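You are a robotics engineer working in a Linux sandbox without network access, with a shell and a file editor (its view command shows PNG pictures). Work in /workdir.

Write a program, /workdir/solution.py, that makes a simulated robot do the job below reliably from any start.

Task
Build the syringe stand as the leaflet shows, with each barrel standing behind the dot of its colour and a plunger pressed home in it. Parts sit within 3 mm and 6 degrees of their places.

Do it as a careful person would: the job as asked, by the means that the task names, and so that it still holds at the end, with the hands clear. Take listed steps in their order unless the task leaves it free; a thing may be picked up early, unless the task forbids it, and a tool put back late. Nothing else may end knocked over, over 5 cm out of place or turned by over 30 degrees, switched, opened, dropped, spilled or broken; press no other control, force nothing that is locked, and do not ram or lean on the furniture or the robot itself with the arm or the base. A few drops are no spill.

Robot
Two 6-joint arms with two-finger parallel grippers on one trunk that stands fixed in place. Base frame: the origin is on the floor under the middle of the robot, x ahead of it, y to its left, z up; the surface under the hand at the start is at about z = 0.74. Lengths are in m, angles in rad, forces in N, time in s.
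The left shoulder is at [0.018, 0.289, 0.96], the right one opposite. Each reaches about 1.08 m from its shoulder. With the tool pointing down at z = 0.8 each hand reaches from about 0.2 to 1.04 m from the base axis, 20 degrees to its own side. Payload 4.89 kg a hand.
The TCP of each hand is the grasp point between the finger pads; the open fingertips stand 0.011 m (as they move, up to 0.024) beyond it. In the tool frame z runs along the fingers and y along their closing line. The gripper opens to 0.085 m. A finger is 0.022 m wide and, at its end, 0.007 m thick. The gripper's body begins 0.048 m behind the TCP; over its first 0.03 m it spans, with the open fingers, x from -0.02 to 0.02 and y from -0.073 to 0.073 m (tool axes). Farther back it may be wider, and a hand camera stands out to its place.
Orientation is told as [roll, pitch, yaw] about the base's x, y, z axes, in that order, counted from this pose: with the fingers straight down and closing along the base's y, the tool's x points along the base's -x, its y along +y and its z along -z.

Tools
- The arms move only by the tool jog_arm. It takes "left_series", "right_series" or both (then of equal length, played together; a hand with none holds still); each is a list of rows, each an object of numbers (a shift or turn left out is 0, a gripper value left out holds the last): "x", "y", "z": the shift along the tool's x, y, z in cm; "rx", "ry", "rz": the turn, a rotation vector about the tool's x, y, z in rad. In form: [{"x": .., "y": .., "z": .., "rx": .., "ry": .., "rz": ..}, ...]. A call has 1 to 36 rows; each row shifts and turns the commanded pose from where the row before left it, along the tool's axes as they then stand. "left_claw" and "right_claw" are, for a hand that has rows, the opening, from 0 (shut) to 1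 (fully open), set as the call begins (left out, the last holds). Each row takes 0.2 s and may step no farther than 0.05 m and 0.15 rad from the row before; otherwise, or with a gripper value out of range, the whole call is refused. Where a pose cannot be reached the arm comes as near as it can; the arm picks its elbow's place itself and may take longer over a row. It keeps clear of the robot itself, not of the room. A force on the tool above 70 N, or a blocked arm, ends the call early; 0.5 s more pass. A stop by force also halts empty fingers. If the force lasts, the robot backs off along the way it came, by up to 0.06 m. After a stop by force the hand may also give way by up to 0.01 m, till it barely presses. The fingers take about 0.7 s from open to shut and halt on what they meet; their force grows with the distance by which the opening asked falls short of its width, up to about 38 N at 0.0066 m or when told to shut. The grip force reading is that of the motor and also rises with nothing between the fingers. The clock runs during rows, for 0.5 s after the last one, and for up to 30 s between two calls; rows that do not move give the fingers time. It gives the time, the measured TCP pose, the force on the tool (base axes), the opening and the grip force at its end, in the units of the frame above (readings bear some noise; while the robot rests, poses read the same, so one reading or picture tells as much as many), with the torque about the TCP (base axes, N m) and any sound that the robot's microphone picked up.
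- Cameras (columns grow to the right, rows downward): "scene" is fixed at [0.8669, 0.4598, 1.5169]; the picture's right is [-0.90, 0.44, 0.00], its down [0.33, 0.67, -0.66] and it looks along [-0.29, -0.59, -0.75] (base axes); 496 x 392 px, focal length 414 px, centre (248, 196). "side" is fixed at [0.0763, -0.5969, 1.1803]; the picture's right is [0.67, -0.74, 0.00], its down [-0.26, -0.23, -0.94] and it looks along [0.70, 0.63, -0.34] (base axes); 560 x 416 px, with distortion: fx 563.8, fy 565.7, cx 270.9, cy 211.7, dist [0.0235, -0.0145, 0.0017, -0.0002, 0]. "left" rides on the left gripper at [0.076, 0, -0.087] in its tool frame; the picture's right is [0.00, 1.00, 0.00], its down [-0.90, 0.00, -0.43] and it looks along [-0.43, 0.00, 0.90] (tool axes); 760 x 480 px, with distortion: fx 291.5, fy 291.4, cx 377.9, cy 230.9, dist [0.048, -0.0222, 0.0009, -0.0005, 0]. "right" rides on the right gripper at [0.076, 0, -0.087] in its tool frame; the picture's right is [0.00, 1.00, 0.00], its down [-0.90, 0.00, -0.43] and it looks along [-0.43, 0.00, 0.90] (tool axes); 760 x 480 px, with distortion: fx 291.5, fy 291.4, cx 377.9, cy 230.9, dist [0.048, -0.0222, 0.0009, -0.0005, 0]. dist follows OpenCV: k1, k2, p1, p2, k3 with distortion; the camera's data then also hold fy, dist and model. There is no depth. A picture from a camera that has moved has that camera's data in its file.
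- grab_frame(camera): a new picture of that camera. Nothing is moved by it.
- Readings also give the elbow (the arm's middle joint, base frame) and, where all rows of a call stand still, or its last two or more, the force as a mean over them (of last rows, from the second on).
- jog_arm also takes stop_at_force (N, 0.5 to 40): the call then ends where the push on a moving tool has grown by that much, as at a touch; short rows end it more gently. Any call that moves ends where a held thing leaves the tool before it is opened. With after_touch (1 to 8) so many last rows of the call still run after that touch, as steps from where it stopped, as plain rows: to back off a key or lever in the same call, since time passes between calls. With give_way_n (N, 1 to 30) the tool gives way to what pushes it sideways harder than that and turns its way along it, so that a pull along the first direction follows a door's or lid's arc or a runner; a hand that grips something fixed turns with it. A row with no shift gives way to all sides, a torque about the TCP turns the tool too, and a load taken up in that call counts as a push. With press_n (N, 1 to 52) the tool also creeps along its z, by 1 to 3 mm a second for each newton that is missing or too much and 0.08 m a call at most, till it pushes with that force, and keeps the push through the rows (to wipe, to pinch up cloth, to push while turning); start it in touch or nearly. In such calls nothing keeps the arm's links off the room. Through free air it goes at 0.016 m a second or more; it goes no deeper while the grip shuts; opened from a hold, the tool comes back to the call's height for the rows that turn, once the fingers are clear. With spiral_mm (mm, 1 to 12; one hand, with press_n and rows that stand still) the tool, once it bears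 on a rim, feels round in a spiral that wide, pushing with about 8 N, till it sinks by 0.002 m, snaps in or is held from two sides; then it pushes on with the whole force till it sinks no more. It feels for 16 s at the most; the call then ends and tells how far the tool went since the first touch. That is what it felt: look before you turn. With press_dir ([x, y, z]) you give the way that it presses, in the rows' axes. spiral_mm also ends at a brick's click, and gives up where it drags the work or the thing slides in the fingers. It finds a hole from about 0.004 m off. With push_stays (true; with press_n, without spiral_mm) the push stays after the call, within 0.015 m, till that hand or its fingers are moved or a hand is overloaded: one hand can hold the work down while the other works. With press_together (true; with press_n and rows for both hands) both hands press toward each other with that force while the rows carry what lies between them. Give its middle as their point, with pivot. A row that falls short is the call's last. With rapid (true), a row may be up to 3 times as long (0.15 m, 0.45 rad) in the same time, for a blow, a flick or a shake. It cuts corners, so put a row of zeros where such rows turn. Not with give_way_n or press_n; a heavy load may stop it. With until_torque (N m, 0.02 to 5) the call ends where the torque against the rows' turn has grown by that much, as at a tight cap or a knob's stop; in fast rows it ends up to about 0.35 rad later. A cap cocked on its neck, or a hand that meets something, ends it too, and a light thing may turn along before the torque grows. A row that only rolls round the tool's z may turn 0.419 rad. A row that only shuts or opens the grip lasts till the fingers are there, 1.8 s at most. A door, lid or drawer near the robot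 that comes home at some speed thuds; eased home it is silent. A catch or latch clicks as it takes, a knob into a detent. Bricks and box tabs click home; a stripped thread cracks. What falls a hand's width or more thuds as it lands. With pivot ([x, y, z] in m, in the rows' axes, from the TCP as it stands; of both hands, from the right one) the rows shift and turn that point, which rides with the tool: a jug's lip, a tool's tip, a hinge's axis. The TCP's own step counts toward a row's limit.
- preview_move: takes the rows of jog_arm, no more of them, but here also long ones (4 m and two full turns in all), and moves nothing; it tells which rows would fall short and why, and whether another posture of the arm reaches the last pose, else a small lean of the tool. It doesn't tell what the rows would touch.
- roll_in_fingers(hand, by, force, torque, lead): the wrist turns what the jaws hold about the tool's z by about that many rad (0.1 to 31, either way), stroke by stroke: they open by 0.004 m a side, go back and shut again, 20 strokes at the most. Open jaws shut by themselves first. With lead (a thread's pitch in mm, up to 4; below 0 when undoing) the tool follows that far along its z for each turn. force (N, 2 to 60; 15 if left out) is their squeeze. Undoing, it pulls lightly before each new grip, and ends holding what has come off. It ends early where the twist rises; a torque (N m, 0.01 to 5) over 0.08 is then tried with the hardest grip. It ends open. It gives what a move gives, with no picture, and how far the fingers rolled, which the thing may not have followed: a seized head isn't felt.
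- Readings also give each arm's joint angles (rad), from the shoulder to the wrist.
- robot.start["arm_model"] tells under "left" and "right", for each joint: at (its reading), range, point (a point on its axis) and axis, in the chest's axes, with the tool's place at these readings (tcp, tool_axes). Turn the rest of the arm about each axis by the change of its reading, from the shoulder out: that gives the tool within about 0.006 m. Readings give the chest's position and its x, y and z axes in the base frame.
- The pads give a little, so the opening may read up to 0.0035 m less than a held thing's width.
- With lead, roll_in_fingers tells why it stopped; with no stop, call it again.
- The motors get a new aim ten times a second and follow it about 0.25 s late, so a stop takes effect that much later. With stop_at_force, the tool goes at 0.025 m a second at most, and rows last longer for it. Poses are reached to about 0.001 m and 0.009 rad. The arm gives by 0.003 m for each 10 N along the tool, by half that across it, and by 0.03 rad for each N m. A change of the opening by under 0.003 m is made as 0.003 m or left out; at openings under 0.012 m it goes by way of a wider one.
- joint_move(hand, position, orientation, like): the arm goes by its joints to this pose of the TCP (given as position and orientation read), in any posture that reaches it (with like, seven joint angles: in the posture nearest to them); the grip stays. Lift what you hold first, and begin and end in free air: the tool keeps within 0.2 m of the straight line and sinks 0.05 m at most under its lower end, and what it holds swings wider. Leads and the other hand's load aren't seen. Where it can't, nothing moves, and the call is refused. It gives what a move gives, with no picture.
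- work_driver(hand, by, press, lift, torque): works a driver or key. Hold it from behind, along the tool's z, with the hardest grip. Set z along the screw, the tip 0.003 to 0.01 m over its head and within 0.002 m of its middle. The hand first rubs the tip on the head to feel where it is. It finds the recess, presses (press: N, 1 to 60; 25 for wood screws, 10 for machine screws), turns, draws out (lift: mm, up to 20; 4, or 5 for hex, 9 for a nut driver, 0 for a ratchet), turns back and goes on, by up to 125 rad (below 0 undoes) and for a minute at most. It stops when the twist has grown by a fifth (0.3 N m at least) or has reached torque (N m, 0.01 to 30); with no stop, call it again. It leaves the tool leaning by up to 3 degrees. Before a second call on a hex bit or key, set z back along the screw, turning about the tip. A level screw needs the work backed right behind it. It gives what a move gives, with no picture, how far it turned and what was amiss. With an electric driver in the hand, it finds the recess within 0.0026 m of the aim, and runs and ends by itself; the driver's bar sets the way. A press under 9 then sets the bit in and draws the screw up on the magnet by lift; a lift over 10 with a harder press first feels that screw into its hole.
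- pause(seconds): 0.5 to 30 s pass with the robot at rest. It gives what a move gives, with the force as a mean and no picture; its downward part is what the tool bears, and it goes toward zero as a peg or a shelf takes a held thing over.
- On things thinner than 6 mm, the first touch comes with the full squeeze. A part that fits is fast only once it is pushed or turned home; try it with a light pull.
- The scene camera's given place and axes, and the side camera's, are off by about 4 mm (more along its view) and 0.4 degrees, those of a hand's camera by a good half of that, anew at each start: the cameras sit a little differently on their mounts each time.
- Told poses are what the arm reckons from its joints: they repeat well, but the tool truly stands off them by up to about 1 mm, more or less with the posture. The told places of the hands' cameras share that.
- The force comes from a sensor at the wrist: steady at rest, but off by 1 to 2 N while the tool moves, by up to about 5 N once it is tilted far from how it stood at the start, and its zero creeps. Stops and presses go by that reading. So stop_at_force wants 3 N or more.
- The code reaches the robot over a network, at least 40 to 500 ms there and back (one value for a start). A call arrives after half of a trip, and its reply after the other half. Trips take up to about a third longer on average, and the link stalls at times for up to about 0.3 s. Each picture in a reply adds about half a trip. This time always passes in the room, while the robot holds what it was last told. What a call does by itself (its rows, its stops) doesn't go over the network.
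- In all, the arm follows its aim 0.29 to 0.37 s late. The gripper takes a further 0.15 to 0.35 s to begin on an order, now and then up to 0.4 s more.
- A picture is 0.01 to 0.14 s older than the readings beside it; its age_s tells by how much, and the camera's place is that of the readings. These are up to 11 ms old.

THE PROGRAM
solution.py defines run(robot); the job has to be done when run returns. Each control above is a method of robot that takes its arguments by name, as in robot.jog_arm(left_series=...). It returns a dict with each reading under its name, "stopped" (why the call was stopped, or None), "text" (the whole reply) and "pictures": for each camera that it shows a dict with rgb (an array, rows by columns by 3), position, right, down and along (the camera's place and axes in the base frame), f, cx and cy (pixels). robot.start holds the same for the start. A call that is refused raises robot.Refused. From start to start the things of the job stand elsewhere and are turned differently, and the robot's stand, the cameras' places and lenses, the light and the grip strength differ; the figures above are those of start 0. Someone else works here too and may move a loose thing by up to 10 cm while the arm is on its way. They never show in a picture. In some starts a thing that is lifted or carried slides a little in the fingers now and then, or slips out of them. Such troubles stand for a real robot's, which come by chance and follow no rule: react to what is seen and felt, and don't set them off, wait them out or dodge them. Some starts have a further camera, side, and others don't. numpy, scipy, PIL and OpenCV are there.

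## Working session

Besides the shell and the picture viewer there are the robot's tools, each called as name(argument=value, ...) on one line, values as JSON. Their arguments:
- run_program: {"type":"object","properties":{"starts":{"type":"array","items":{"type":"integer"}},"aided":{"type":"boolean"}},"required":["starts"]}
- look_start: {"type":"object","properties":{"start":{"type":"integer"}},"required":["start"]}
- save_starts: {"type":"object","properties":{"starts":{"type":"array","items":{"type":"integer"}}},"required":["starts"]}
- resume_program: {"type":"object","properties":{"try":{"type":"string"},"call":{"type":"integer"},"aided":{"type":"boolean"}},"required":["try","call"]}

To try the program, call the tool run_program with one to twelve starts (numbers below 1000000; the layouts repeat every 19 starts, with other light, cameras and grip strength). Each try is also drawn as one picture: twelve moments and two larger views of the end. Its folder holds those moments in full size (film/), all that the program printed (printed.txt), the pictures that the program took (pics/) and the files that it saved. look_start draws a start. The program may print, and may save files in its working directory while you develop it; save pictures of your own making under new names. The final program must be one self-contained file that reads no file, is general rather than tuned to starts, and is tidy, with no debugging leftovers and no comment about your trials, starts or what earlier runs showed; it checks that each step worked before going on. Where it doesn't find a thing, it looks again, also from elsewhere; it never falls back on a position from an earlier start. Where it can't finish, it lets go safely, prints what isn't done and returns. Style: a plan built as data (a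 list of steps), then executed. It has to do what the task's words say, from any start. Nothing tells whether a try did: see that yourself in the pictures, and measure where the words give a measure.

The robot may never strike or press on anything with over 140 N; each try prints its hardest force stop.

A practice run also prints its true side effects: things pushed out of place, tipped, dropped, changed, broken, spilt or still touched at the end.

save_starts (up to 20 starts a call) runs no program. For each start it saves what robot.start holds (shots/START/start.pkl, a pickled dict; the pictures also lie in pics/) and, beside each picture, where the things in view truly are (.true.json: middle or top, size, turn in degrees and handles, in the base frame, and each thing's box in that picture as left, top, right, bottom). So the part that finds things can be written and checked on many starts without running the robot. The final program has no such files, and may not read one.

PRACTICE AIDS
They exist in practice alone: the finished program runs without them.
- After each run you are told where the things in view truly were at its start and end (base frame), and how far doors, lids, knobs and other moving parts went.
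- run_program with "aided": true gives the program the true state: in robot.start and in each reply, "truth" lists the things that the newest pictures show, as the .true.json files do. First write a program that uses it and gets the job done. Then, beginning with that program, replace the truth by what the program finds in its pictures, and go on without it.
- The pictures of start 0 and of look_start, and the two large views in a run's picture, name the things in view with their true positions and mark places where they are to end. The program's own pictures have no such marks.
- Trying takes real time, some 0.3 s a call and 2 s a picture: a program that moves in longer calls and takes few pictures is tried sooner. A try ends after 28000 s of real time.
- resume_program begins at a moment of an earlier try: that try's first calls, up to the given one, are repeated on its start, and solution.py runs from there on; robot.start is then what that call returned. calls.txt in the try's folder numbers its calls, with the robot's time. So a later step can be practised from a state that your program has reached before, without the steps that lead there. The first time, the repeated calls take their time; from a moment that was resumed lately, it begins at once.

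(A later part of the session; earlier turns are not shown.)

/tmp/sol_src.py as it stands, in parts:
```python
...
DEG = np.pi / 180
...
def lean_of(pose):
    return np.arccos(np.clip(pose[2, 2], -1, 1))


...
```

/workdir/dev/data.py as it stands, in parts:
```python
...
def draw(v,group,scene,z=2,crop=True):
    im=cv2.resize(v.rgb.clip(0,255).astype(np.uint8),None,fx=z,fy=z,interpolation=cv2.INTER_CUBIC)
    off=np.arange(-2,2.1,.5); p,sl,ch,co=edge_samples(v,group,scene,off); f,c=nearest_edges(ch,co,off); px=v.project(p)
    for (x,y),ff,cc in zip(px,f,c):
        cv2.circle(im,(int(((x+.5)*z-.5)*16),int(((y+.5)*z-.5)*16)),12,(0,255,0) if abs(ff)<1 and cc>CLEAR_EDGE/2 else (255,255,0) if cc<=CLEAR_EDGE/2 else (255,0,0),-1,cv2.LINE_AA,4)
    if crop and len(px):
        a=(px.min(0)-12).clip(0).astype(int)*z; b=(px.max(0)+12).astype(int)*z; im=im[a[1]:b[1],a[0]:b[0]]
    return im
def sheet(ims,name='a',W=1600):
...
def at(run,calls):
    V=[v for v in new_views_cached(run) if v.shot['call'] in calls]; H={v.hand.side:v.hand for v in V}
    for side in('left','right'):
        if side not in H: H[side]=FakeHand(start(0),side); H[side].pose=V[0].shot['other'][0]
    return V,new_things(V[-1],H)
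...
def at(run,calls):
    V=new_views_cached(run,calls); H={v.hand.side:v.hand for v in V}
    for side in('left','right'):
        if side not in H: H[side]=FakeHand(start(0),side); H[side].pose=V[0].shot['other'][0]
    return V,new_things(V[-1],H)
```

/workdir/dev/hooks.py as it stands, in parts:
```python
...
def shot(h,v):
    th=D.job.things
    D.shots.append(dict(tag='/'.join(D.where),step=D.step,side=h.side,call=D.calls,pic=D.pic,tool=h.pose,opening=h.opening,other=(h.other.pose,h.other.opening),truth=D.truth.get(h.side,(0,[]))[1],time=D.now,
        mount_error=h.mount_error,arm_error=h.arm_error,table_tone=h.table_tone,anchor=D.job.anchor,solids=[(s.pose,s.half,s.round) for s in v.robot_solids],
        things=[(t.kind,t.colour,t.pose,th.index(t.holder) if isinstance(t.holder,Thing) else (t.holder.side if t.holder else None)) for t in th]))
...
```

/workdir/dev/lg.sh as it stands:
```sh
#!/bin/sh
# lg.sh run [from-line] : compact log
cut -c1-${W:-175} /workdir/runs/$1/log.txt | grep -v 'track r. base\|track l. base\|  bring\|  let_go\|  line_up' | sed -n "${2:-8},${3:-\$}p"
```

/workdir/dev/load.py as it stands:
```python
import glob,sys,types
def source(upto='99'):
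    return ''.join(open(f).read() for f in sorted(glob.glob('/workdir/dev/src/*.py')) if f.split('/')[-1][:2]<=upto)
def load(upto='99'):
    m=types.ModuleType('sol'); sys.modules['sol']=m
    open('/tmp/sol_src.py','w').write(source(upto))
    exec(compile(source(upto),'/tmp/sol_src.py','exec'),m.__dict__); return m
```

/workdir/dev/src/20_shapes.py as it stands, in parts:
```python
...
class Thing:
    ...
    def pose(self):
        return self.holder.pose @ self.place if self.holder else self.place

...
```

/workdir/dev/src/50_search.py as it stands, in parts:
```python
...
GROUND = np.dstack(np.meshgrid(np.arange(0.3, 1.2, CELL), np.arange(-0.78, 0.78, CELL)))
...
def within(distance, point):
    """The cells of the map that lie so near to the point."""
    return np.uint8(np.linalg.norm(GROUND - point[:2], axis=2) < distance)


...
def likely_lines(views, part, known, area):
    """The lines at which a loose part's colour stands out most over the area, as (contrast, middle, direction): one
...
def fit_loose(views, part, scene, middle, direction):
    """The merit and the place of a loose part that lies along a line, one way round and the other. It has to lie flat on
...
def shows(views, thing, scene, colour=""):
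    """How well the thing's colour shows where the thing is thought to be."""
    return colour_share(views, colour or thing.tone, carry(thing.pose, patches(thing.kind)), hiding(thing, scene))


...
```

run_program(starts=[7,9,15,16,17,18], aided=true)

```text
start 7: the program ran to its end; ended at 1417 s after 519 calls; force stops 0; side effects: none; picture: runs/022_start7/film.png
truly, at the start (base frame, m): syringe stand base middle [0.752, 0.032, 0.758], turned -75.0 degrees; stand post middle [0.633, 0.26, 0.797], turned -65.0 degrees; stand post middle [0.668, -0.187, 0.797], turned -112.0 degrees; stand rail middle [0.579, 0.046, 0.757], turned -120.0 degrees; syringe barrel middle [0.709, -0.23, 0.805], turned -22.0 degrees; syringe barrel middle [0.718, 0.326, 0.805], turned -65.0 degrees; syringe barrel middle [0.774, -0.202, 0.805], turned -112.0 degrees; syringe barrel middle [0.693, 0.259, 0.805], turned 25.0 degrees; syringe plunger middle [0.755, -0.248, 0.794], turned -112.0 degrees; syringe plunger middle [0.738, 0.28, 0.794], turned -65.0 degrees; syringe plunger middle [0.727, -0.184, 0.794], turned -112.0 degrees; syringe plunger middle [0.672, 0.305, 0.794], turned -65.0 degrees; drying block middle [0.681, 0.281, 0.758], turned -65.0 degrees; drying block middle [0.716, -0.206, 0.758], turned -112.0 degrees; rail rest middle [0.579, 0.046, 0.746], turned -120.0 degrees
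truly, at the end (base frame, m): syringe stand base middle [0.752, 0.032, 0.758], turned -75.0 degrees; stand post middle [0.734, 0.143, 0.797], turned -68.0 degrees; stand post middle [0.79, -0.073, 0.797], turned -108.0 degrees; stand rail middle [0.581, 0.045, 0.757], turned -119.0 degrees; syringe barrel middle [0.708, -0.23, 0.805], turned -22.0 degrees; syringe barrel middle [0.718, 0.326, 0.805], turned -66.0 degrees; syringe barrel middle [0.773, -0.202, 0.805], turned -112.0 degrees; syringe barrel middle [0.693, 0.26, 0.805], turned 24.0 degrees; syringe plunger middle [0.755, -0.248, 0.794], turned -112.0 degrees; syringe plunger middle [0.738, 0.28, 0.794], turned -66.0 degrees; syringe plunger middle [0.727, -0.183, 0.794], turned -112.0 degrees; syringe plunger middle [0.672, 0.305, 0.794], turned -66.0 degrees; drying block middle [0.681, 0.282, 0.758], turned -66.0 degrees
forced drop lift post
forced drop lift rail
Setback while trying to build in the rail: the rail has slipped out.
Setback while trying to build in the rail: the rail cannot be found.
Setback while trying to build in the rail: the rail cannot be found.
Setback while trying to build in the rail: the rail cannot be found.
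Setback while trying to build in the rail: the rail cannot be found.
Setback while trying to build in the rail: the rail cannot be found.
Setback while trying to build in the rail: the rail cannot be found.
Setback while trying to build in the rail: the rail cannot be found.
Not done: build in the rail, build in the red barrel, build in the blue barrel, build in the green barrel, build in the yellow barrel, inspect the base, square the red barrel, square the blue barrel, square the green barrel, square the yellow barrel, build in the plunger, build in the plunger, build in the plunger, build in the plunger, press the plunger, press the plunger, press the plunger, press the plunger, inspect the base, square the red barrel, square the blue barrel, square the green barrel, square the yellow barrel.
VERDICT False po1.4 po0.9 ra192.6 ba166.7/-81 ba212.7/-81 ba214.4/-37 ba170.1/-37 pl182.5 pl226.8 pl202.8 pl163.9

start 9: the program ran to its end; ended at 1401 s after 517 calls; force stops 0; side effects: none; picture: runs/022_start9/film.png
truly, at the start (base frame, m): syringe stand base middle [0.89, -0.096, 0.758], turned 88.0 degrees; stand post middle [0.738, 0.142, 0.797], turned -78.0 degrees; stand post middle [0.731, -0.364, 0.797], turned -56.0 degrees; stand rail middle [0.742, -0.053, 0.757], turned -69.0 degrees; syringe barrel middle [0.79, -0.355, 0.805], turned 34.0 degrees; syringe barrel middle [0.835, 0.188, 0.805], turned -78.0 degrees; syringe barrel middle [0.804, -0.286, 0.805], turned -56.0 degrees; syringe barrel middle [0.796, 0.128, 0.805], turned 12.0 degrees; syringe plunger middle [0.831, -0.327, 0.794], turned -56.0 degrees; syringe plunger middle [0.845, 0.139, 0.794], turned -78.0 degrees; syringe plunger middle [0.762, -0.313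, 0.794], turned -56.0 degrees; syringe plunger middle [0.786, 0.177, 0.794], turned -78.0 degrees; drying block middle [0.774, -0.335, 0.758], turned -56.0 degrees; drying block middle [0.789, 0.152, 0.758], turned -78.0 degrees; rail rest middle [0.742, -0.053, 0.746], turned -69.0 degrees
truly, at the end (base frame, m): syringe stand base middle [0.891, -0.096, 0.758], turned 88.0 degrees; stand post middle [0.884, 0.016, 0.797], turned -62.0 degrees; stand post middle [0.878, -0.208, 0.797], turned -47.0 degrees; stand rail middle [0.808, -0.097, 0.752], turned 98.0 degrees; syringe barrel middle [0.79, -0.356, 0.805], turned 34.0 degrees; syringe barrel middle [0.835, 0.188, 0.805], turned -78.0 degrees; syringe barrel middle [0.803, -0.286, 0.805], turned -56.0 degrees; syringe barrel middle [0.796, 0.128, 0.805], turned 12.0 degrees; syringe plunger middle [0.831, -0.328, 0.794], turned -56.0 degrees; syringe plunger middle [0.845, 0.139, 0.794], turned -78.0 degrees; syringe plunger middle [0.762, -0.314, 0.794], turned -56.0 degrees; syringe plunger middle [0.786, 0.177, 0.794], turned -78.0 degrees
forced drop hover post
Setback while trying to build in the post: the post has slipped out.
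forced drop carry rail
Setback while trying to build in the rail: the rail has slipped out.
Setback while trying to build in the rail: the rail cannot be found.
Setback while trying to build in the rail: the rail cannot be found.
Setback while trying to build in the rail: the rail cannot be found.
Setback while trying to build in the rail: the rail cannot be found.
Setback while trying to build in the rail: the rail cannot be found.
Setback while trying to build in the rail: the rail cannot be found.
Setback while trying to build in the rail: the rail cannot be found.
Not done: build in the rail, build in the red barrel, build in the blue barrel, build in the green barrel, build in the yellow barrel, inspect the base, square the red barrel, square the blue barrel, square the green barrel, square the yellow barrel, build in the plunger, build in the plunger, build in the plunger, build in the plunger, press the plunger, press the plunger, press the plunger, press the plunger, inspect the base, square the red barrel, square the blue barrel, square the green barrel, square the yellow barrel.
VERDICT False po1.0 po1.0 ra101.8 ba143.0/36 ba184.3/36 ba218.2/-76 ba177.7/-76 pl174.0 pl218.1 pl217.9 pl173.9

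start 15: the program ran to its end; ended at 2379 s after 833 calls; force stops 0; side effects: none; picture: runs/022_start15/film.png
truly, at the start (base frame, m): syringe stand base middle [0.678, 0.041, 0.758], turned -88.0 degrees; stand post middle [0.56, 0.278, 0.797], turned -66.0 degrees; stand post middle [0.576, -0.182, 0.797], turned -82.0 degrees; stand rail middle [0.509, 0.059, 0.757], turned -77.0 degrees; syringe barrel middle [0.632, -0.2, 0.805], turned 8.0 degrees; syringe barrel middle [0.645, 0.343, 0.805], turned -66.0 degrees; syringe barrel middle [0.675, -0.143, 0.805], turned -82.0 degrees; syringe barrel middle [0.619, 0.277, 0.805], turned 24.0 degrees; syringe plunger middle [0.682, -0.193, 0.794], turned -82.0 degrees; syringe plunger middle [0.665, 0.298, 0.794], turned -66.0 degrees; syringe plunger middle [0.626, -0.15, 0.794], turned -82.0 degrees; syringe plunger middle [0.599, 0.323, 0.794], turned -66.0 degrees; drying block middle [0.627, -0.175, 0.758], turned -82.0 degrees; drying block middle [0.607, 0.299, 0.758], turned -66.0 degrees; kitchen roll middle [1.01, 0.57, 0.855], turned -90.0 degrees; syringe leaflet middle [0.934, 0.12, 0.873], turned -100.0 degrees
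truly, at the end (base frame, m): syringe stand base middle [0.678, 0.041, 0.758], turned -88.0 degrees; stand post middle [0.685, 0.153, 0.797], turned -72.0 degrees; stand post middle [0.691, -0.071, 0.797], turned -94.0 degrees; stand rail middle [0.688, 0.041, 0.823], turned -88.0 degrees; syringe barrel middle [0.686, 0.11, 0.805], turned -144.0 degrees; syringe barrel middle [0.687, 0.064, 0.805], turned -87.0 degrees; syringe barrel middle [0.688, 0.018, 0.805], turned -88.0 degrees; syringe barrel middle [0.69, -0.028, 0.805], turned -89.0 degrees; syringe plunger middle [0.761, -0.196, 0.748], turned -106.0 degrees; syringe plunger middle [0.665, 0.298, 0.794], turned -66.0 degrees; syringe plunger middle [0.688, 0.018, 0.832], turned -103.0 degrees; syringe plunger middle [0.687, 0.064, 0.832], turned -113.0 degrees; drying block middle [0.627, -0.175, 0.758], turned -83.0 degrees; syringe leaflet middle [0.936, 0.12, 0.873], turned -100.0 degrees; drying block middle [0.607, 0.299, 0.758], turned -66.0 degrees; rail rest middle [0.51, 0.059, 0.746], turned -77.0 degrees
forced drop lift post
forced drop lift rail
forced drop lift red barrel
Setback while trying to build in the red barrel: the red barrel has slipped out.
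Setback while trying to inspect the base: the red barrel is not where it was.
Setback while trying to build in the red barrel: there is no free way for the left hand.
Setback while trying to build in the red barrel: the red barrel is not where it was.
Setback while trying to build in the red barrel: the red barrel cannot be found.
Setback while trying to build in the red barrel: the red barrel cannot be found.
Setback while trying to build in the red barrel: the red barrel cannot be found.
Setback while trying to build in the red barrel: no grip on the red barrel has room.
Setback while trying to build in the red barrel: the red barrel cannot be found.
forced drop carry plunger
Setback while trying to build in the plunger: the plunger has slipped out.
Setback while trying to build in the plunger: the fingers met something on their way to the plunger.
Setback while trying to build in the plunger: the fingers met something on their way to the plunger.
Setback while trying to build in the plunger: the fingers met something on their way to the plunger.
CRASH build in the plunger RuntimeError('too many setbacks')
VERDICT False po1.0 po1.0 ra0.3 ba0.7/-56 ba0.6/1 ba1.0/0 ba0.8/-1 pl46.4 pl1.8 pl2.0 pl45.7

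start 16: the program ran to its end; ended at 1710 s after 676 calls; force stops 0; side effects: none; picture: runs/022_start16/film.png
truly, at the start (base frame, m): syringe stand base middle [0.732, -0.03, 0.758], turned 105.0 degrees; stand post middle [0.629, 0.171, 0.797], turned -82.0 degrees; stand post middle [0.569, -0.28, 0.797], turned -98.0 degrees; stand rail middle [0.565, -0.041, 0.757], turned -102.0 degrees; syringe barrel middle [0.619, -0.312, 0.805], turned -8.0 degrees; syringe barrel middle [0.729, 0.21, 0.805], turned -82.0 degrees; syringe barrel middle [0.675, -0.27, 0.805], turned -98.0 degrees; syringe barrel middle [0.686, 0.154, 0.805], turned 8.0 degrees; syringe plunger middle [0.668, -0.32, 0.794], turned -98.0 degrees; syringe plunger middle [0.736, 0.16, 0.794], turned -82.0 degrees; syringe plunger middle [0.626, -0.263, 0.794], turned -98.0 degrees; syringe plunger middle [0.68, 0.203, 0.794], turned -82.0 degrees; drying block middle [0.62, -0.287, 0.758], turned -98.0 degrees; drying block middle [0.681, 0.178, 0.758], turned -82.0 degrees; rail rest middle [0.565, -0.041, 0.746], turned -102.0 degrees; syringe leaflet middle [1.004, -0.115, 0.873], turned -76.0 degrees
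truly, at the end (base frame, m): syringe stand base middle [0.732, -0.03, 0.758], turned 105.0 degrees; stand post middle [0.693, 0.075, 0.797], turned -79.0 degrees; stand post middle [0.752, -0.141, 0.797], turned -89.0 degrees; stand rail middle [0.723, -0.033, 0.823], turned -75.0 degrees; syringe barrel middle [0.741, -0.099, 0.805], turned -71.0 degrees; syringe barrel middle [0.729, -0.055, 0.805], turned -71.0 degrees; syringe barrel middle [0.716, -0.01, 0.805], turned -75.0 degrees; syringe barrel middle [0.704, 0.034, 0.805], turned -76.0 degrees; syringe plunger middle [0.741, -0.099, 0.83], turned -71.0 degrees; syringe plunger middle [0.704, 0.034, 0.83], turned -143.0 degrees; syringe plunger middle [0.729, -0.055, 0.83], turned -81.0 degrees; syringe plunger middle [0.716, -0.01, 0.83], turned -88.0 degrees; drying block middle [0.621, -0.287, 0.758], turned -98.0 degrees
forced drop carry post
Setback while trying to build in the post: the post has slipped out.
forced drop carry rail
Setback while trying to build in the rail: the rail has slipped out.
forced drop carry green barrel
forced drop lift plunger
Setback while trying to build in the plunger: the plunger has slipped out.
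Setback while trying to build in the plunger: the fingers met something on their way to the plunger.
Setback while trying to build in the plunger: the fingers met something on their way to the plunger.
Setback while trying to build in the plunger: the fingers met something on their way to the plunger.
Setback while trying to build in the plunger: the fingers met something on their way to the plunger.
Setback while trying to build in the plunger: the plunger is not where it was.
The stand is built.
VERDICT True po0.8 po0.7 ra0.8 ba1.0/4 ba0.9/4 ba0.7/0 ba0.7/-1 pl0.9 pl0.8 pl0.6 pl0.5

start 17: the program ran to its end; ended at 1982 s after 660 calls; force stops 0; side effects: plunger yellow is still touched; picture: runs/022_start17/film.png
truly, at the start (base frame, m): syringe stand base middle [0.745, -0.131, 0.758], turned 68.0 degrees; stand post middle [0.694, 0.101, 0.797], turned -50.0 degrees; stand post middle [0.666, -0.351, 0.797], turned -104.0 degrees; stand rail middle [0.559, -0.123, 0.757], turned -101.0 degrees; syringe barrel middle [0.713, -0.388, 0.805], turned -14.0 degrees; syringe barrel middle [0.758, 0.187, 0.805], turned -50.0 degrees; syringe barrel middle [0.773, -0.352, 0.805], turned -104.0 degrees; syringe barrel middle [0.751, 0.116, 0.805], turned 40.0 degrees; syringe plunger middle [0.761, -0.4, 0.794], turned -104.0 degrees; syringe plunger middle [0.79, 0.148, 0.794], turned -50.0 degrees; syringe plunger middle [0.725, -0.34, 0.794], turned -104.0 degrees; syringe plunger middle [0.719, 0.155, 0.794], turned -50.0 degrees; drying block middle [0.717, -0.364, 0.758], turned -104.0 degrees; rail rest middle [0.559, -0.123, 0.746], turned -101.0 degrees; drying block middle [0.734, 0.134, 0.758], turned -50.0 degrees; syringe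 leaflet middle [0.964, -0.078, 0.873], turned -90.0 degrees
truly, at the end (base frame, m): syringe stand base middle [0.745, -0.132, 0.758], turned 68.0 degrees; stand post middle [0.776, -0.021, 0.798], turned -50.0 degrees; stand post middle [0.694, -0.233, 0.797], turned -67.0 degrees; stand rail middle [0.726, -0.121, 0.827], turned -115.0 degrees; syringe barrel middle [0.701, -0.186, 0.811], turned 57.0 degrees; syringe barrel middle [0.715, -0.141, 0.83], turned -150.0 degrees; syringe barrel middle [0.739, -0.102, 0.806], turned -135.0 degrees; syringe barrel middle [0.757, -0.06, 0.806], turned -128.0 degrees; syringe plunger middle [0.561, -0.557, 0.748], turned 121.0 degrees; syringe plunger middle [0.669, -0.025, 0.957], turned -92.0 degrees; syringe plunger middle [0.705, -0.138, 0.855], turned -164.0 degrees; syringe plunger middle [0.57, 0.301, 0.748], turned -87.0 degrees; rail rest middle [0.558, -0.123, 0.746], turned -100.0 degrees; drying block middle [0.735, 0.135, 0.758], turned -51.0 degrees; syringe leaflet middle [0.964, -0.078, 0.873], turned -90.0 degrees; drying block middle [0.717, -0.364, 0.758], turned -104.0 degrees
forced drop lift post
forced drop hover rail
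Setback while trying to build in the rail: the rail has slipped out.
forced drop carry blue barrel
Setback while trying to build in the blue barrel: the blue barrel has slipped out.
forced drop carry plunger
Setback while trying to build in the plunger: the plunger has slipped out.
Setback while trying to build in the plunger: the base is not where it was.
Setback while trying to build in the plunger: the base is not where it was.
Setback while trying to build in the plunger: the fingers met something on their way to the plunger.
Setback while trying to build in the plunger: the plunger has slipped out.
Setback while trying to build in the plunger: the base is not where it was.
Setback while trying to build in the plunger: the base is not where it was.
Setback while trying to build in the plunger: the fingers met something on their way to the plunger.
Setback while trying to build in the plunger: the base is not where it was.
Setback while trying to build in the plunger: the base is not where it was.
Setback while trying to build in the plunger: the base is not where it was.
CRASH build in the plunger RuntimeError('too many setbacks')
VERDICT False po1.0 po4.0 ra12.8 ba12.6/-11 ba29.5/-38 ba7.4/-23 ba6.4/-16 pl59.8 pl35.2 pl55.9 pl96.2

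start 18: the program ran to its end; ended at 2238 s after 825 calls; force stops 0; side effects: none; picture: runs/022_start18/film.png
truly, at the start (base frame, m): syringe stand base middle [0.745, -0.051, 0.758], turned 114.0 degrees; stand post middle [0.618, 0.24, 0.797], turned -111.0 degrees; stand post middle [0.65, -0.326, 0.797], turned -94.0 degrees; stand rail middle [0.567, -0.083, 0.757], turned -76.0 degrees; syringe barrel middle [0.702, -0.354, 0.805], turned -4.0 degrees; syringe barrel middle [0.724, 0.227, 0.805], turned -111.0 degrees; syringe barrel middle [0.756, -0.308, 0.805], turned -94.0 degrees; syringe barrel middle [0.659, 0.198, 0.805], turned -21.0 degrees; syringe plunger middle [0.752, -0.358, 0.794], turned -94.0 degrees; syringe plunger middle [0.706, 0.18, 0.794], turned -111.0 degrees; syringe plunger middle [0.706, -0.304, 0.794], turned -94.0 degrees; syringe plunger middle [0.677, 0.245, 0.794], turned -111.0 degrees; drying block middle [0.702, -0.329, 0.758], turned -94.0 degrees; drying block middle [0.666, 0.222, 0.758], turned -111.0 degrees; rail rest middle [0.567, -0.083, 0.746], turned -76.0 degrees; syringe leaflet middle [1.011, -0.084, 0.873], turned -79.0 degrees
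truly, at the end (base frame, m): syringe stand base middle [0.745, -0.051, 0.758], turned 114.0 degrees; stand post middle [0.691, 0.048, 0.797], turned -112.0 degrees; stand post middle [0.782, -0.157, 0.797], turned -78.0 degrees; stand rail middle [0.736, -0.055, 0.823], turned -66.0 degrees; syringe barrel middle [0.765, -0.118, 0.805], turned -67.0 degrees; syringe barrel middle [0.745, -0.075, 0.805], turned -69.0 degrees; syringe barrel middle [0.727, -0.033, 0.805], turned -68.0 degrees; syringe barrel middle [0.708, 0.008, 0.805], turned 113.0 degrees; syringe plunger middle [0.764, -0.118, 0.832], turned -54.0 degrees; syringe plunger middle [0.634, -0.074, 0.748], turned 23.0 degrees; syringe plunger middle [0.745, -0.075, 0.832], turned -94.0 degrees; syringe plunger middle [0.726, -0.033, 0.832], turned -128.0 degrees; rail rest middle [0.565, -0.083, 0.746], turned -76.0 degrees; drying block middle [0.702, -0.329, 0.758], turned -94.0 degrees; drying block middle [0.666, 0.222, 0.758], turned -111.0 degrees; syringe leaflet middle [1.011, -0.084, 0.873], turned -79.0 degrees
forced drop hover post
Setback while trying to build in the post: the post has slipped out.
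Setback while trying to build in the post: the fingers met something on their way to the post.
Setback while trying to build in the post: the fingers met something on their way to the post.
forced drop hover rail
Setback while trying to build in the rail: the rail has slipped out.
forced drop hover blue barrel
Setback while trying to build in the blue barrel: the blue barrel has slipped out.
Setback while trying to build in the blue barrel: the fingers met something on their way to the blue barrel.
solution.py:522: UserWarning: Gimbal lock detected. Setting third angle to zero since it is not possible to uniquely determine all angles.
  total = cost + heading_cost(hand.arm, pose @ grip, kind) + whim()
solution.py:393: UserWarning: Gimbal lock detected. Setting third angle to zero since it is not possible to uniquely determine all angles.
  postures = [arm.posture(pose) for pose, _ in stations]
Setback while trying to build in the red barrel: no grip on the red barrel has room.
Setback while trying to build in the red barrel: no grip on the red barrel has room.
forced drop hover plunger
Setback while trying to build in the plunger: the plunger has slipped out.
Setback while trying to build in the plunger: the fingers met something on their way to the plunger.
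Setback while trying to build in the plunger: the fingers met something on their way to the plunger.
Setback while trying to build in the plunger: the fingers met something on their way to the plunger.
Setback while trying to build in the plunger: the fingers met something on their way to the plunger.
CRASH build in the plunger RuntimeError('too many setbacks')
VERDICT False po0.7 po1.0 ra0.2 ba1.2/-1 ba1.2/-3 ba1.3/-2 ba0.5/-1 pl1.8 pl2.1 pl2.1 pl44.9
```

```bash
cd /workdir && f() { dev/lg.sh $1 | grep -v 'track lrlr\|take_stock\|  recover\|track . base\|watch '; }; f 022_start7 | grep -A16 'DROP.*rail' | cut -c1-170; echo; f 022_start9 | grep -A14 'DROP.*rail' | cut -c1-170
```

```text
 232.1  94   DROP lift rail [0.58  0.047 0.781]
 237.2  97 !!!! fetch the rail has slipped out fits [0.72 0.82 0.82]
 258.4 108     lines 0.75 [0.588 0.052 0.745] [-0.5  -0.86  0.  ] 0.76 [0.582 0.047 0.756] [-0.49 -0.87 -0.01]
 271.1 113     lines 0.76 [0.594 0.052 0.745] [-0.42 -0.91  0.  ] 0.80 [0.59  0.056 0.753] [-0.46 -0.89  0.08]
 271.1 113     loose [0.33 0.33]
 271.1 113     loose [0.39 0.39]
 271.1 113     lines 0.62 [0.61  0.092 0.745] [0.49 0.87 0.  ] 0.66 [0.566 0.017 0.757] [0.49 0.87 0.  ]
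 282.6 117     lines 0.81 [0.59  0.049 0.745] [-0.45 -0.89  0.  ] 0.87 [0.582 0.049 0.758] [-0.48 -0.88  0.  ]
 282.6 117     loose [0.27 0.28]
 282.6 117     loose [0.39 0.41]
 282.6 117     lines 0.62 [0.61  0.092 0.745] [0.49 0.87 0.  ] 0.62 [0.611 0.092 0.747] [ 0.51  0.86 -0.02]
 294.5 121     lines 0.57 [0.609 0.081 0.745] [-0.42 -0.91  0.  ] 0.63 [0.617 0.118 0.76 ] [ 0.47  0.87 -0.11]
 294.5 121     loose [0.17 0.2 ]
 294.5 121     loose [0.1  0.11]
 294.5 121     lines 0.59 [ 0.549 -0.015  0.745] [0.49 0.87 0.  ] 0.59 [ 0.548 -0.015  0.747] [-0.5  -0.87  0.01]
 310.0 126     lines 0.66 [ 0.547 -0.021  0.745] [-0.5  -0.87  0.  ] 0.67 [ 0.546 -0.022  0.747] [0.49 0.87 0.03]
 310.0 126     loose [0.11 0.12]

 288.8 106   DROP carry rail [ 0.805 -0.095  0.923]
 290.6 107       *  thud [0.3, 0.2, -0.5] [0.8046, -0.1001, 0.9379]
 294.0 109 !!!! travel the rail has slipped out fits [0.82 0.83 0.75]
 313.1 119     lines 0.57 [ 0.81  -0.105  0.745] [ 0.15 -0.99  0.  ] 0.62 [ 0.803 -0.101  0.753] [-0.2   0.98  0.07]
 325.8 124     lines 0.72 [ 0.8   -0.095  0.745] [ 0.16 -0.99  0.  ] 0.75 [ 0.797 -0.097  0.753] [ 0.16 -0.99 -0.02]
 325.8 124     loose [0.22 0.21]
 325.8 124     loose [0.24 0.24]
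 325.8 124     lines 0.51 [ 0.804 -0.068  0.745] [-0.15  0.99  0.  ] 0.54 [ 0.795 -0.067  0.756] [-0.17  0.98  0.03]
 336.8 128     lines 0.73 [ 0.803 -0.106  0.745] [-0.16  0.99  0.  ] 0.78 [ 0.797 -0.104  0.756] [ 0.17 -0.98 -0.06]
 336.8 128     loose [0.24 0.2 ]
 336.8 128     loose [0.24 0.27]
 336.8 128     lines 0.49 [ 0.813 -0.133  0.745] [-0.14  0.99  0.  ] 0.51 [ 0.808 -0.137  0.753] [ 0.2  -0.98 -0.08]
 348.0 132     lines 0.65 [ 0.803 -0.105  0.745] [-0.15  0.99  0.  ] 0.67 [ 0.8   -0.111  0.753] [-0.19  0.98  0.08]
 348.0 132     loose [0.23 0.23]
 348.0 132     loose [0.27 0.28]
```

```bash
cd /workdir && cat > dev/t_loose.py <<'EOF'
# t_loose.py run:calls:name  -> flat/free fits of a loose part on recorded close views; draws the best
import os; os.environ['UPTO']='99'
from data import *
ims=[]
for a in sys.argv[1:]:
    run,calls,name=a.split(':'); V,th=at(run,[int(c) for c in calls.split(',')])
    part=[t for t in th if name in t.name and t.holder is None][-1]; known=[t for t in th if t is not part]
    T=[u for v in V for u in v.shot['truth'] if name.split()[-1] in u['name'] and 'rest' not in u['name']]
    spot=max(likely_lines(V,part,known,np.ones(GROUND.shape[:2],np.uint8)),key=lambda l:l[0])[1]
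    u=min(T,key=lambda u:np.linalg.norm(u['centre']-spot)); print(a,'truth',u['centre'],u['yaw'],u['tilt']); res=[]
    for c,m,d in likely_lines(V,part,known,within(.04,spot)):
        for merit,place in list(fit_loose(V,part,th,m,d)):
            part.place=place; res.append((merit,place)); print('  c %.2f merit %.2f shows %.2f'%(c,merit,shows(V,part,th)),np.round((part.middle-u['centre'])*1e3,1),'lean %.0f'%(lean_of(part.pose)/DEG),np.round(part.pose[:3,2],2))
    part.place=max(res,key=lambda r:r[0])[1]; ims+=[draw(v,[part],th,2) for v in V]
sheet(ims)
EOF
cd dev && python t_loose.py 022_start7:111,113:rail 022_start9:122,124:rail
```

```text
022_start7:111,113:rail truth [0.581, 0.045, 0.757] -119.0 0
  c 0.65 merit 0.23 shows 0.78 [ 29.8  42.6 -11.5] lean 7 [-0.1   0.06  0.99]
  c 0.65 merit 0.22 shows 0.78 [ 29.7  42.6 -11.4] lean 6 [-0.09  0.06  0.99]
  c 0.74 merit 0.10 shows 0.76 [14.8 35.8 11.5] lean 6 [0.05 0.09 0.99]
  c 0.74 merit 0.08 shows 0.76 [13.9 35.2 12.9] lean 7 [0.07 0.11 0.99]
022_start9:122,124:rail truth [0.808, -0.097, 0.752] 98.0 155
  c 0.72 merit 0.22 shows 0.60 [-0.3 -1.4 -5.7] lean 3 [0.06 0.02 1.  ]
  c 0.72 merit 0.21 shows 0.60 [-0.2 -1.6 -5.8] lean 3 [0.05 0.02 1.  ]
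  c 0.74 merit 0.20 shows 0.60 [-1.3 -0.3 -3.9] lean 5 [0.07 0.03 1.  ]
  c 0.74 merit 0.21 shows 0.60 [-1.  -0.4 -4.3] lean 4 [0.07 0.03 1.  ]
```

View /workdir/view/a.png

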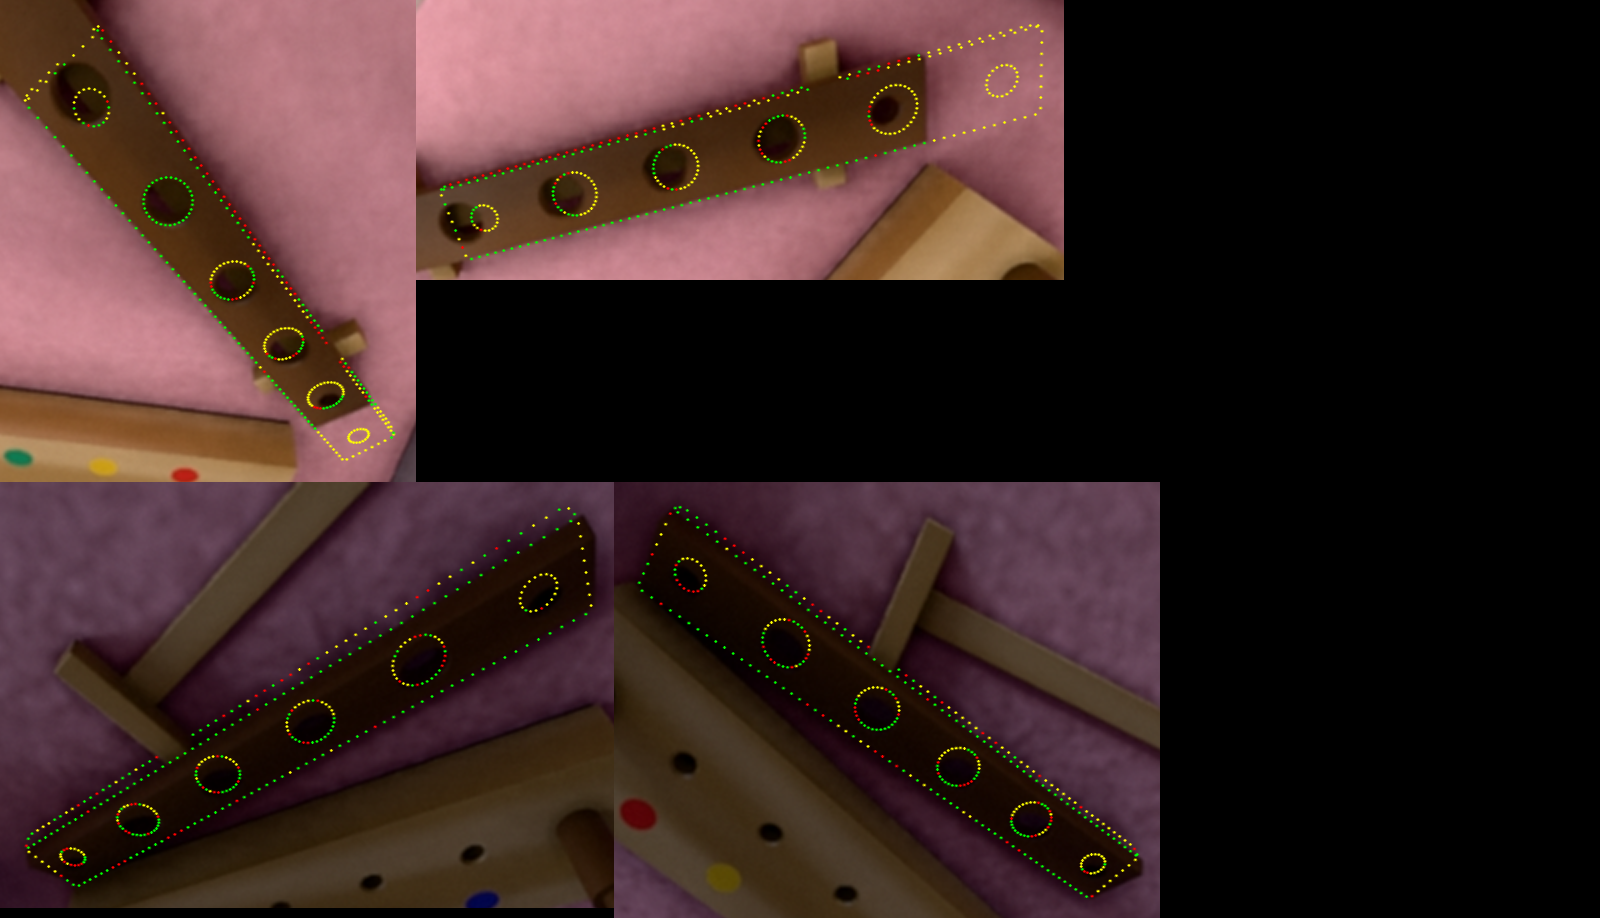

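```bash
cd /workdir && f() { dev/lg.sh $1 | grep -v 'track lrlr\|take_stock\|  recover\|track . base\|watch \|lines'; }; f 022_start16 | grep -A44 'DROP.*plunger' | cut -c1-160; echo; f 022_start18 | grep -A22 'DROP.*plunger' | cut -c1-160
```

```text
1066.6 414   DROP lift plunger [0.736 0.159 0.844]
1071.0 417 !!!! fetch the plunger has slipped out fits [0.94 0.92 0.85]
1107.8 433     track ll block q 0.73 c 0.96 err  -0.0  -1.2   0.0 dyaw -0.3  
1107.8 433     track ll plunger q 0.18 c 0.32 err  19.0 169.0 -37.8 rel  19.3 169.7 -38.3 lean 0.3/0  MISSING
1119.0 437     loose [0.91 0.64]
1119.0 437     loose [0.39 0.39]
1119.0 437   sought plunger err   0.5  -1.1   0.2 lean 89.7/89 [0.862 0.426 0.748] [0.72 0.69 0.89 0.73 0.76 0.72]
1119.0 437 == build in the plunger 0.069
1119.0 437   fetch left 0.878 0.418 0.764 r32 t0 h5 ahead 18.0
1127.0 440     track l plunger q 0.93 c 0.92 err   0.5  -1.2   0.6 lean 89.7/89  
1135.0 443     track l plunger q 0.67 c 0.95 err   0.9  -2.8   0.4 lean 89.7/89  
1138.5 444       * 12 (left hand): F  [0.2, 0.2, 2.3] [0.8779, 0.414, 0.77]
1142.2 446 !!!! take_hold the fingers met something on their way to the plunger fits [0.92 0.67 0.95]
1178.7 462     track ll block q 0.73 c 0.96 err  -0.1  -1.1  -0.0 dyaw -0.3  
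1178.7 462     track ll plunger q 0.18 c 0.31 err  18.9 169.2 -37.8 rel  19.2 169.9 -38.5 lean 0.3/0  MISSING
1189.9 466     loose [0.67 0.91]
1189.9 466     loose [0.41 0.54]
1189.9 466   sought plunger err   0.4  -1.3   0.5 lean 89.7/89 [0.862 0.426 0.748] [0.75 0.81 0.72 0.83 0.92 0.96]
1189.9 466 == build in the plunger 0.069
1189.9 466   fetch left 0.863 0.416 0.764 r32 t0 h5 ahead 18.0
1197.5 469     track l plunger q 0.94 c 0.93 err   0.4  -1.4   0.6 lean 89.7/89  
1205.5 472     track l plunger q 0.67 c 0.95 err   0.9  -2.6   0.5 lean 89.7/89  
1209.1 473       * 12 (left hand): F  [0.4, 0.3, 2.0] [0.8644, 0.4118, 0.7699]
1212.8 475 !!!! take_hold the fingers met something on their way to the plunger fits [0.93 0.67 0.95]
1248.8 491     track ll block q 0.74 c 0.96 err  -0.1  -1.2  -0.0 dyaw -0.4  
1248.8 491     track ll plunger q 0.22 c 0.32 err  18.9 169.0 -37.8 rel  19.1 169.6 -38.4 lean 0.3/0  MISSING
1259.0 495     loose [0.65 0.9 ]
1259.0 495     loose [0.36 0.54]
1259.0 495   sought plunger err   0.3  -1.2   0.3 lean 89.7/89 [0.862 0.426 0.748] [0.7  0.7  0.72 0.87 0.92 0.97]
1259.0 495 == build in the plunger 0.069
1259.0 495   fetch left 0.893 0.419 0.764 r32 t0 h5 ahead 18.0
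1267.3 498     track l plunger q 0.93 c 0.92 err   0.3  -1.2   0.7 lean 89.7/89  
1275.4 501     track l plunger q 0.77 c 0.94 err   0.7  -3.7  -1.1 lean 89.7/89  
1278.8 502       * 12 (left hand): F  [0.5, 0.6, 1.9] [0.8938, 0.4137, 0.77]
1282.5 504 !!!! take_hold the fingers met something on their way to the plunger fits [0.92 0.77 0.94]
1318.6 520     track ll block q 0.72 c 0.96 err  -0.1  -1.1   0.2 dyaw -0.3  
1318.6 520     track ll plunger q 0.18 c 0.33 err  18.9 169.2 -37.6 rel  19.3 169.8 -38.3 lean 0.3/0  MISSING
1328.8 524     loose [0.89 0.66]
1328.8 524     loose [0.35 0.54]
1328.8 524   sought plunger err   0.3  -1.2   0.6 lean 89.8/89 [0.862 0.426 0.749] [0.67 0.68 0.72 0.91 0.91 0.97]
1328.8 524 == build in the plunger 0.069
1328.8 524   fetch left 0.863 0.416 0.764 r32 t0 h5 ahead 18.0
1336.5 527     track l plunger q 0.94 c 0.92 err   0.5  -1.4   0.7 lean 89.8/89  
1344.5 530     track l plunger q 0.61 c 0.95 err   0.7  -3.8  -1.0 lean 89.8/89  
1348.0 531       * 12 (left hand): F  [0.3, 0.7, 2.7] [0.8633, 0.4086, 0.7699]

1922.4 700   DROP hover plunger [0.657 0.015 0.958]
1928.2 703 !!!! travel the plunger has slipped out fits [0.89 0.89 0.78]
1964.0 718     track ll block q 0.70 c 0.96 err  -1.1   0.9  -0.3 dyaw 0.1  
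1964.0 718     track ll plunger q 0.10 c 0.33 err -21.3 214.0 -38.2 rel -20.2 214.1 -37.0 lean 0.6/0  MISSING
1978.5 723     loose [0.61 0.86]
1978.5 723     loose [0.31 0.31]
1978.5 723   sought plunger err  -0.8   0.2  -0.2 rel   0.3   0.3   1.0 lean 89.5/89 [ 0.633 -0.074  0.748] [0.55 0.54 0.9  0.58 0.57 0.79]
1978.5 723 == build in the plunger 0.069
1978.5 723   fetch right 0.641 -0.113 0.764 r34 t-16 h-54 ahead 20.0
1990.5 726     track r plunger q 0.78 c 0.93 err  -0.6   0.7  -0.5 rel   0.4   0.9   0.7 lean 89.5/89  
1998.9 729     track r plunger q 0.64 c 0.85 err  -2.0  -0.1  -1.3 rel  -1.0  -0.0  -0.2 lean 89.5/89  
2002.5 730       * 12 (right hand): F  [1.0, 0.8, 3.1] [0.6358, -0.1195, 0.771]
2006.2 732 !!!! take_hold the fingers met something on their way to the plunger fits [0.93 0.64 0.85]
2038.5 747     track ll block q 0.73 c 0.97 err  -1.1   0.8  -0.1 dyaw 0.1  
2038.5 747     track ll plunger q 0.12 c 0.33 err -21.2 213.9 -38.0 rel -20.2 213.8 -36.9 lean 0.6/0  MISSING
2055.5 753     loose [0.82 0.61]
2055.5 753     loose [0.32 0.36]
2055.5 753   sought plunger err  -1.2   0.6   0.2 rel  -0.1   0.5   1.3 lean 89.2/89 [ 0.633 -0.073  0.748] [0.6  0.58 0.81 0.57 0.63 0.89]
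2055.5 753 == build in the plunger 0.069
2055.5 753   fetch right 0.640 -0.113 0.764 r34 t-20 h-52 ahead 20.5
2067.9 756     track r plunger q 0.88 c 0.93 err  -0.7   0.8  -0.4 rel   0.4   0.7   0.8 lean 89.2/89  
2076.3 759     track r plunger q 0.66 c 0.90 err  -1.2   0.0  -0.8 rel  -0.2  -0.1   0.4 lean 89.2/89  
2079.5 760       * 11 (right hand): F  [0.5, -0.3, 3.5] [0.6347, -0.121, 0.7717]
```

```bash
cd /workdir && f() { dev/lg.sh $1 | grep -v 'take_stock\|  recover\|watch \|lines\|track lrlr [bl][le][oa]'; }; f 022_start17 | grep -A62 'DROP.*plunger' | cut -c1-165
```

```text
 918.1 336   DROP carry plunger [ 0.61  -0.205  0.957]
 920.1 337       *  thud [1.1, 0.7, 1.0] [0.6002, -0.2073, 0.9867]
 924.1 339 !!!! travel the plunger has slipped out fits [0.94 0.95 0.96]
 948.4 349     track lrlr base q 0.87 c 0.89 err  -0.4   0.9  -0.4 dyaw -0.2  
 962.1 354     track rr block q 0.72 c 0.96 err  -1.3   1.0  -0.7 dyaw 0.3  
 962.1 354     track rr plunger q 0.12 c 0.43 err  89.8 -183.5  10.5 rel  90.2 -184.4  10.9 lean 0.6/86  MISSING
 972.3 358     bore False
 983.6 362     loose [0.16 0.34]
 983.6 362     loose [0.49 0.63]
 983.6 362   sought plunger err   9.6   1.0  -4.5 rel  10.4   0.3  -4.0 lean 96.3/86 [ 0.681 -0.215  0.779] [0.56 0.65 0.67 0.71 0.7  0.95]
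 983.6 362 == build in the plunger -0.069
 983.6 362   fetch right 0.651 -0.210 0.800 r-23 t31 h17 ahead 25.0
 994.8 365     track r plunger q 0.94 c 0.94 err  12.5   1.0  -4.5 rel  13.4   0.3  -4.0 lean 96.3/86  
1003.0 368     track r plunger q 0.68 c 0.94 err  12.2   0.3  -5.4 rel  13.0  -0.4  -4.9 lean 96.3/86  
1009.2 370   fetched op 0.0133
1011.3 371   lay_down
1029.4 374       * 9 (right hand): F  [0.8, 1.2, 1.6] [0.6594, -0.54, 0.7697]
1057.2 385     loose [0.86 0.62]
1057.2 385     loose [0.4  0.47]
1057.2 385   sought plunger err  -1.0   0.6   0.8 lean 89.8/89 [ 0.678 -0.54   0.749] [0.77 0.78 0.72 0.82 0.79 0.97]
1057.2 385   fetch right 0.718 -0.546 0.766 r22 t-23 h10 ahead 20.5
1066.9 388     track r plunger q 0.96 c 0.94 err  -0.3   0.7   0.6 lean 89.8/89  
1075.8 391     track r plunger q 0.88 c 0.95 err  -1.3   0.5   0.8 lean 89.8/89  
1079.9 392       * 12 (right hand): F  [0.9, -2.8, 2.2] [0.719, -0.5494, 0.7708]
1082.3 393   fetched op 0.0124
1095.2 398     track l base q 0.42 c 0.90 err  -0.8   1.6  -0.5 dyaw -0.2  MISSING
1095.2 398 !!!! track the base is not where it was fits [0.95 0.42 0.9 ]
1113.5 404     track ll block q 0.90 c 0.97 err  -0.8   1.5  -0.9 dyaw -0.2  
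1113.5 404     track ll block q 0.98 c 0.92 err -16.2 -497.1  -0.7 dyaw -53.6  
1113.5 404     track ll leaflet q 0.68 c 0.93   
1127.2 408     track llll base q 0.54 c 0.83 err  -0.8   1.6  -0.5 dyaw -0.2  MISSING
1127.2 408     track llll block q 0.90 c 0.98 err  -0.9   1.5  -0.8 dyaw -0.2  
1127.2 408     track llll block q 0.96 c 0.87 err -16.1 -497.5  -1.0 dyaw -53.7  
1127.2 408     track llll leaflet q 0.65 c 0.95   
1127.2 408 == build in the plunger -0.069
1145.6 412     track l base q 0.44 c 0.90 err  -0.8   1.6  -0.5 dyaw -0.2  MISSING
1145.6 412 !!!! track the base is not where it was fits [0.95 0.44 0.9 ]
1164.0 418     track ll block q 0.89 c 0.97 err  -1.2   1.5  -0.7 dyaw -0.3  
1164.0 418     track ll block q 0.98 c 0.91 err -16.5 -497.4  -0.9 dyaw -53.6  
1164.0 418     track ll leaflet q 0.66 c 0.94   
1177.8 422     track llll base q 0.54 c 0.83 err  -0.8   1.6  -0.5 dyaw -0.2  MISSING
1177.8 422     track llll block q 0.90 c 0.98 err  -1.0   1.5  -0.6 dyaw -0.2  
1177.8 422     track llll block q 0.96 c 0.87 err -16.6 -496.9  -0.5 dyaw -53.6  
1177.8 422     track llll leaflet q 0.63 c 0.96   
1177.8 422 == build in the plunger -0.069
1177.8 422   lay_down
1205.8 425       * 10 (right hand): F  [1.0, -1.7, 1.4] [0.5982, -0.5402, 0.7723]
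1234.8 436     loose [0.61 0.83]
1234.8 436     loose [0.39 0.43]
1234.8 436   sought plunger err   0.0   0.6  -0.1 lean 89.8/89 [ 0.561 -0.556  0.748] [0.74 0.76 0.72 0.77 0.73 0.96]
1234.8 436   fetch right 0.600 -0.545 0.764 r34 t-17 h42 ahead 20.0
1244.5 439     track r plunger q 0.97 c 0.95 err  -0.6   0.4  -0.7 lean 89.8/89  
1253.4 442     track r plunger q 0.61 c 0.95 err  -0.5   1.2  -0.9 lean 89.8/89  
1257.1 443       * 11 (right hand): F  [1.6, -2.7, 2.0] [0.6046, -0.5476, 0.7718]
1261.1 445 !!!! take_hold the fingers met something on their way to the plunger fits [0.95 0.61 0.95]
1287.6 456     track lrlr base q 0.48 c 0.95 err  -0.8   1.6  -0.5 dyaw -0.2  MISSING
1312.2 461     loose [0.58 0.61]
1312.2 461     loose [0.22 0.27]
1324.4 465     loose [0. 0.]
1324.4 465     loose [0.13 0.08]
1337.4 469     loose [0.52 0.56]
1337.4 469     loose [0.32 0.32]
1349.5 473     loose [0. 0.]
```

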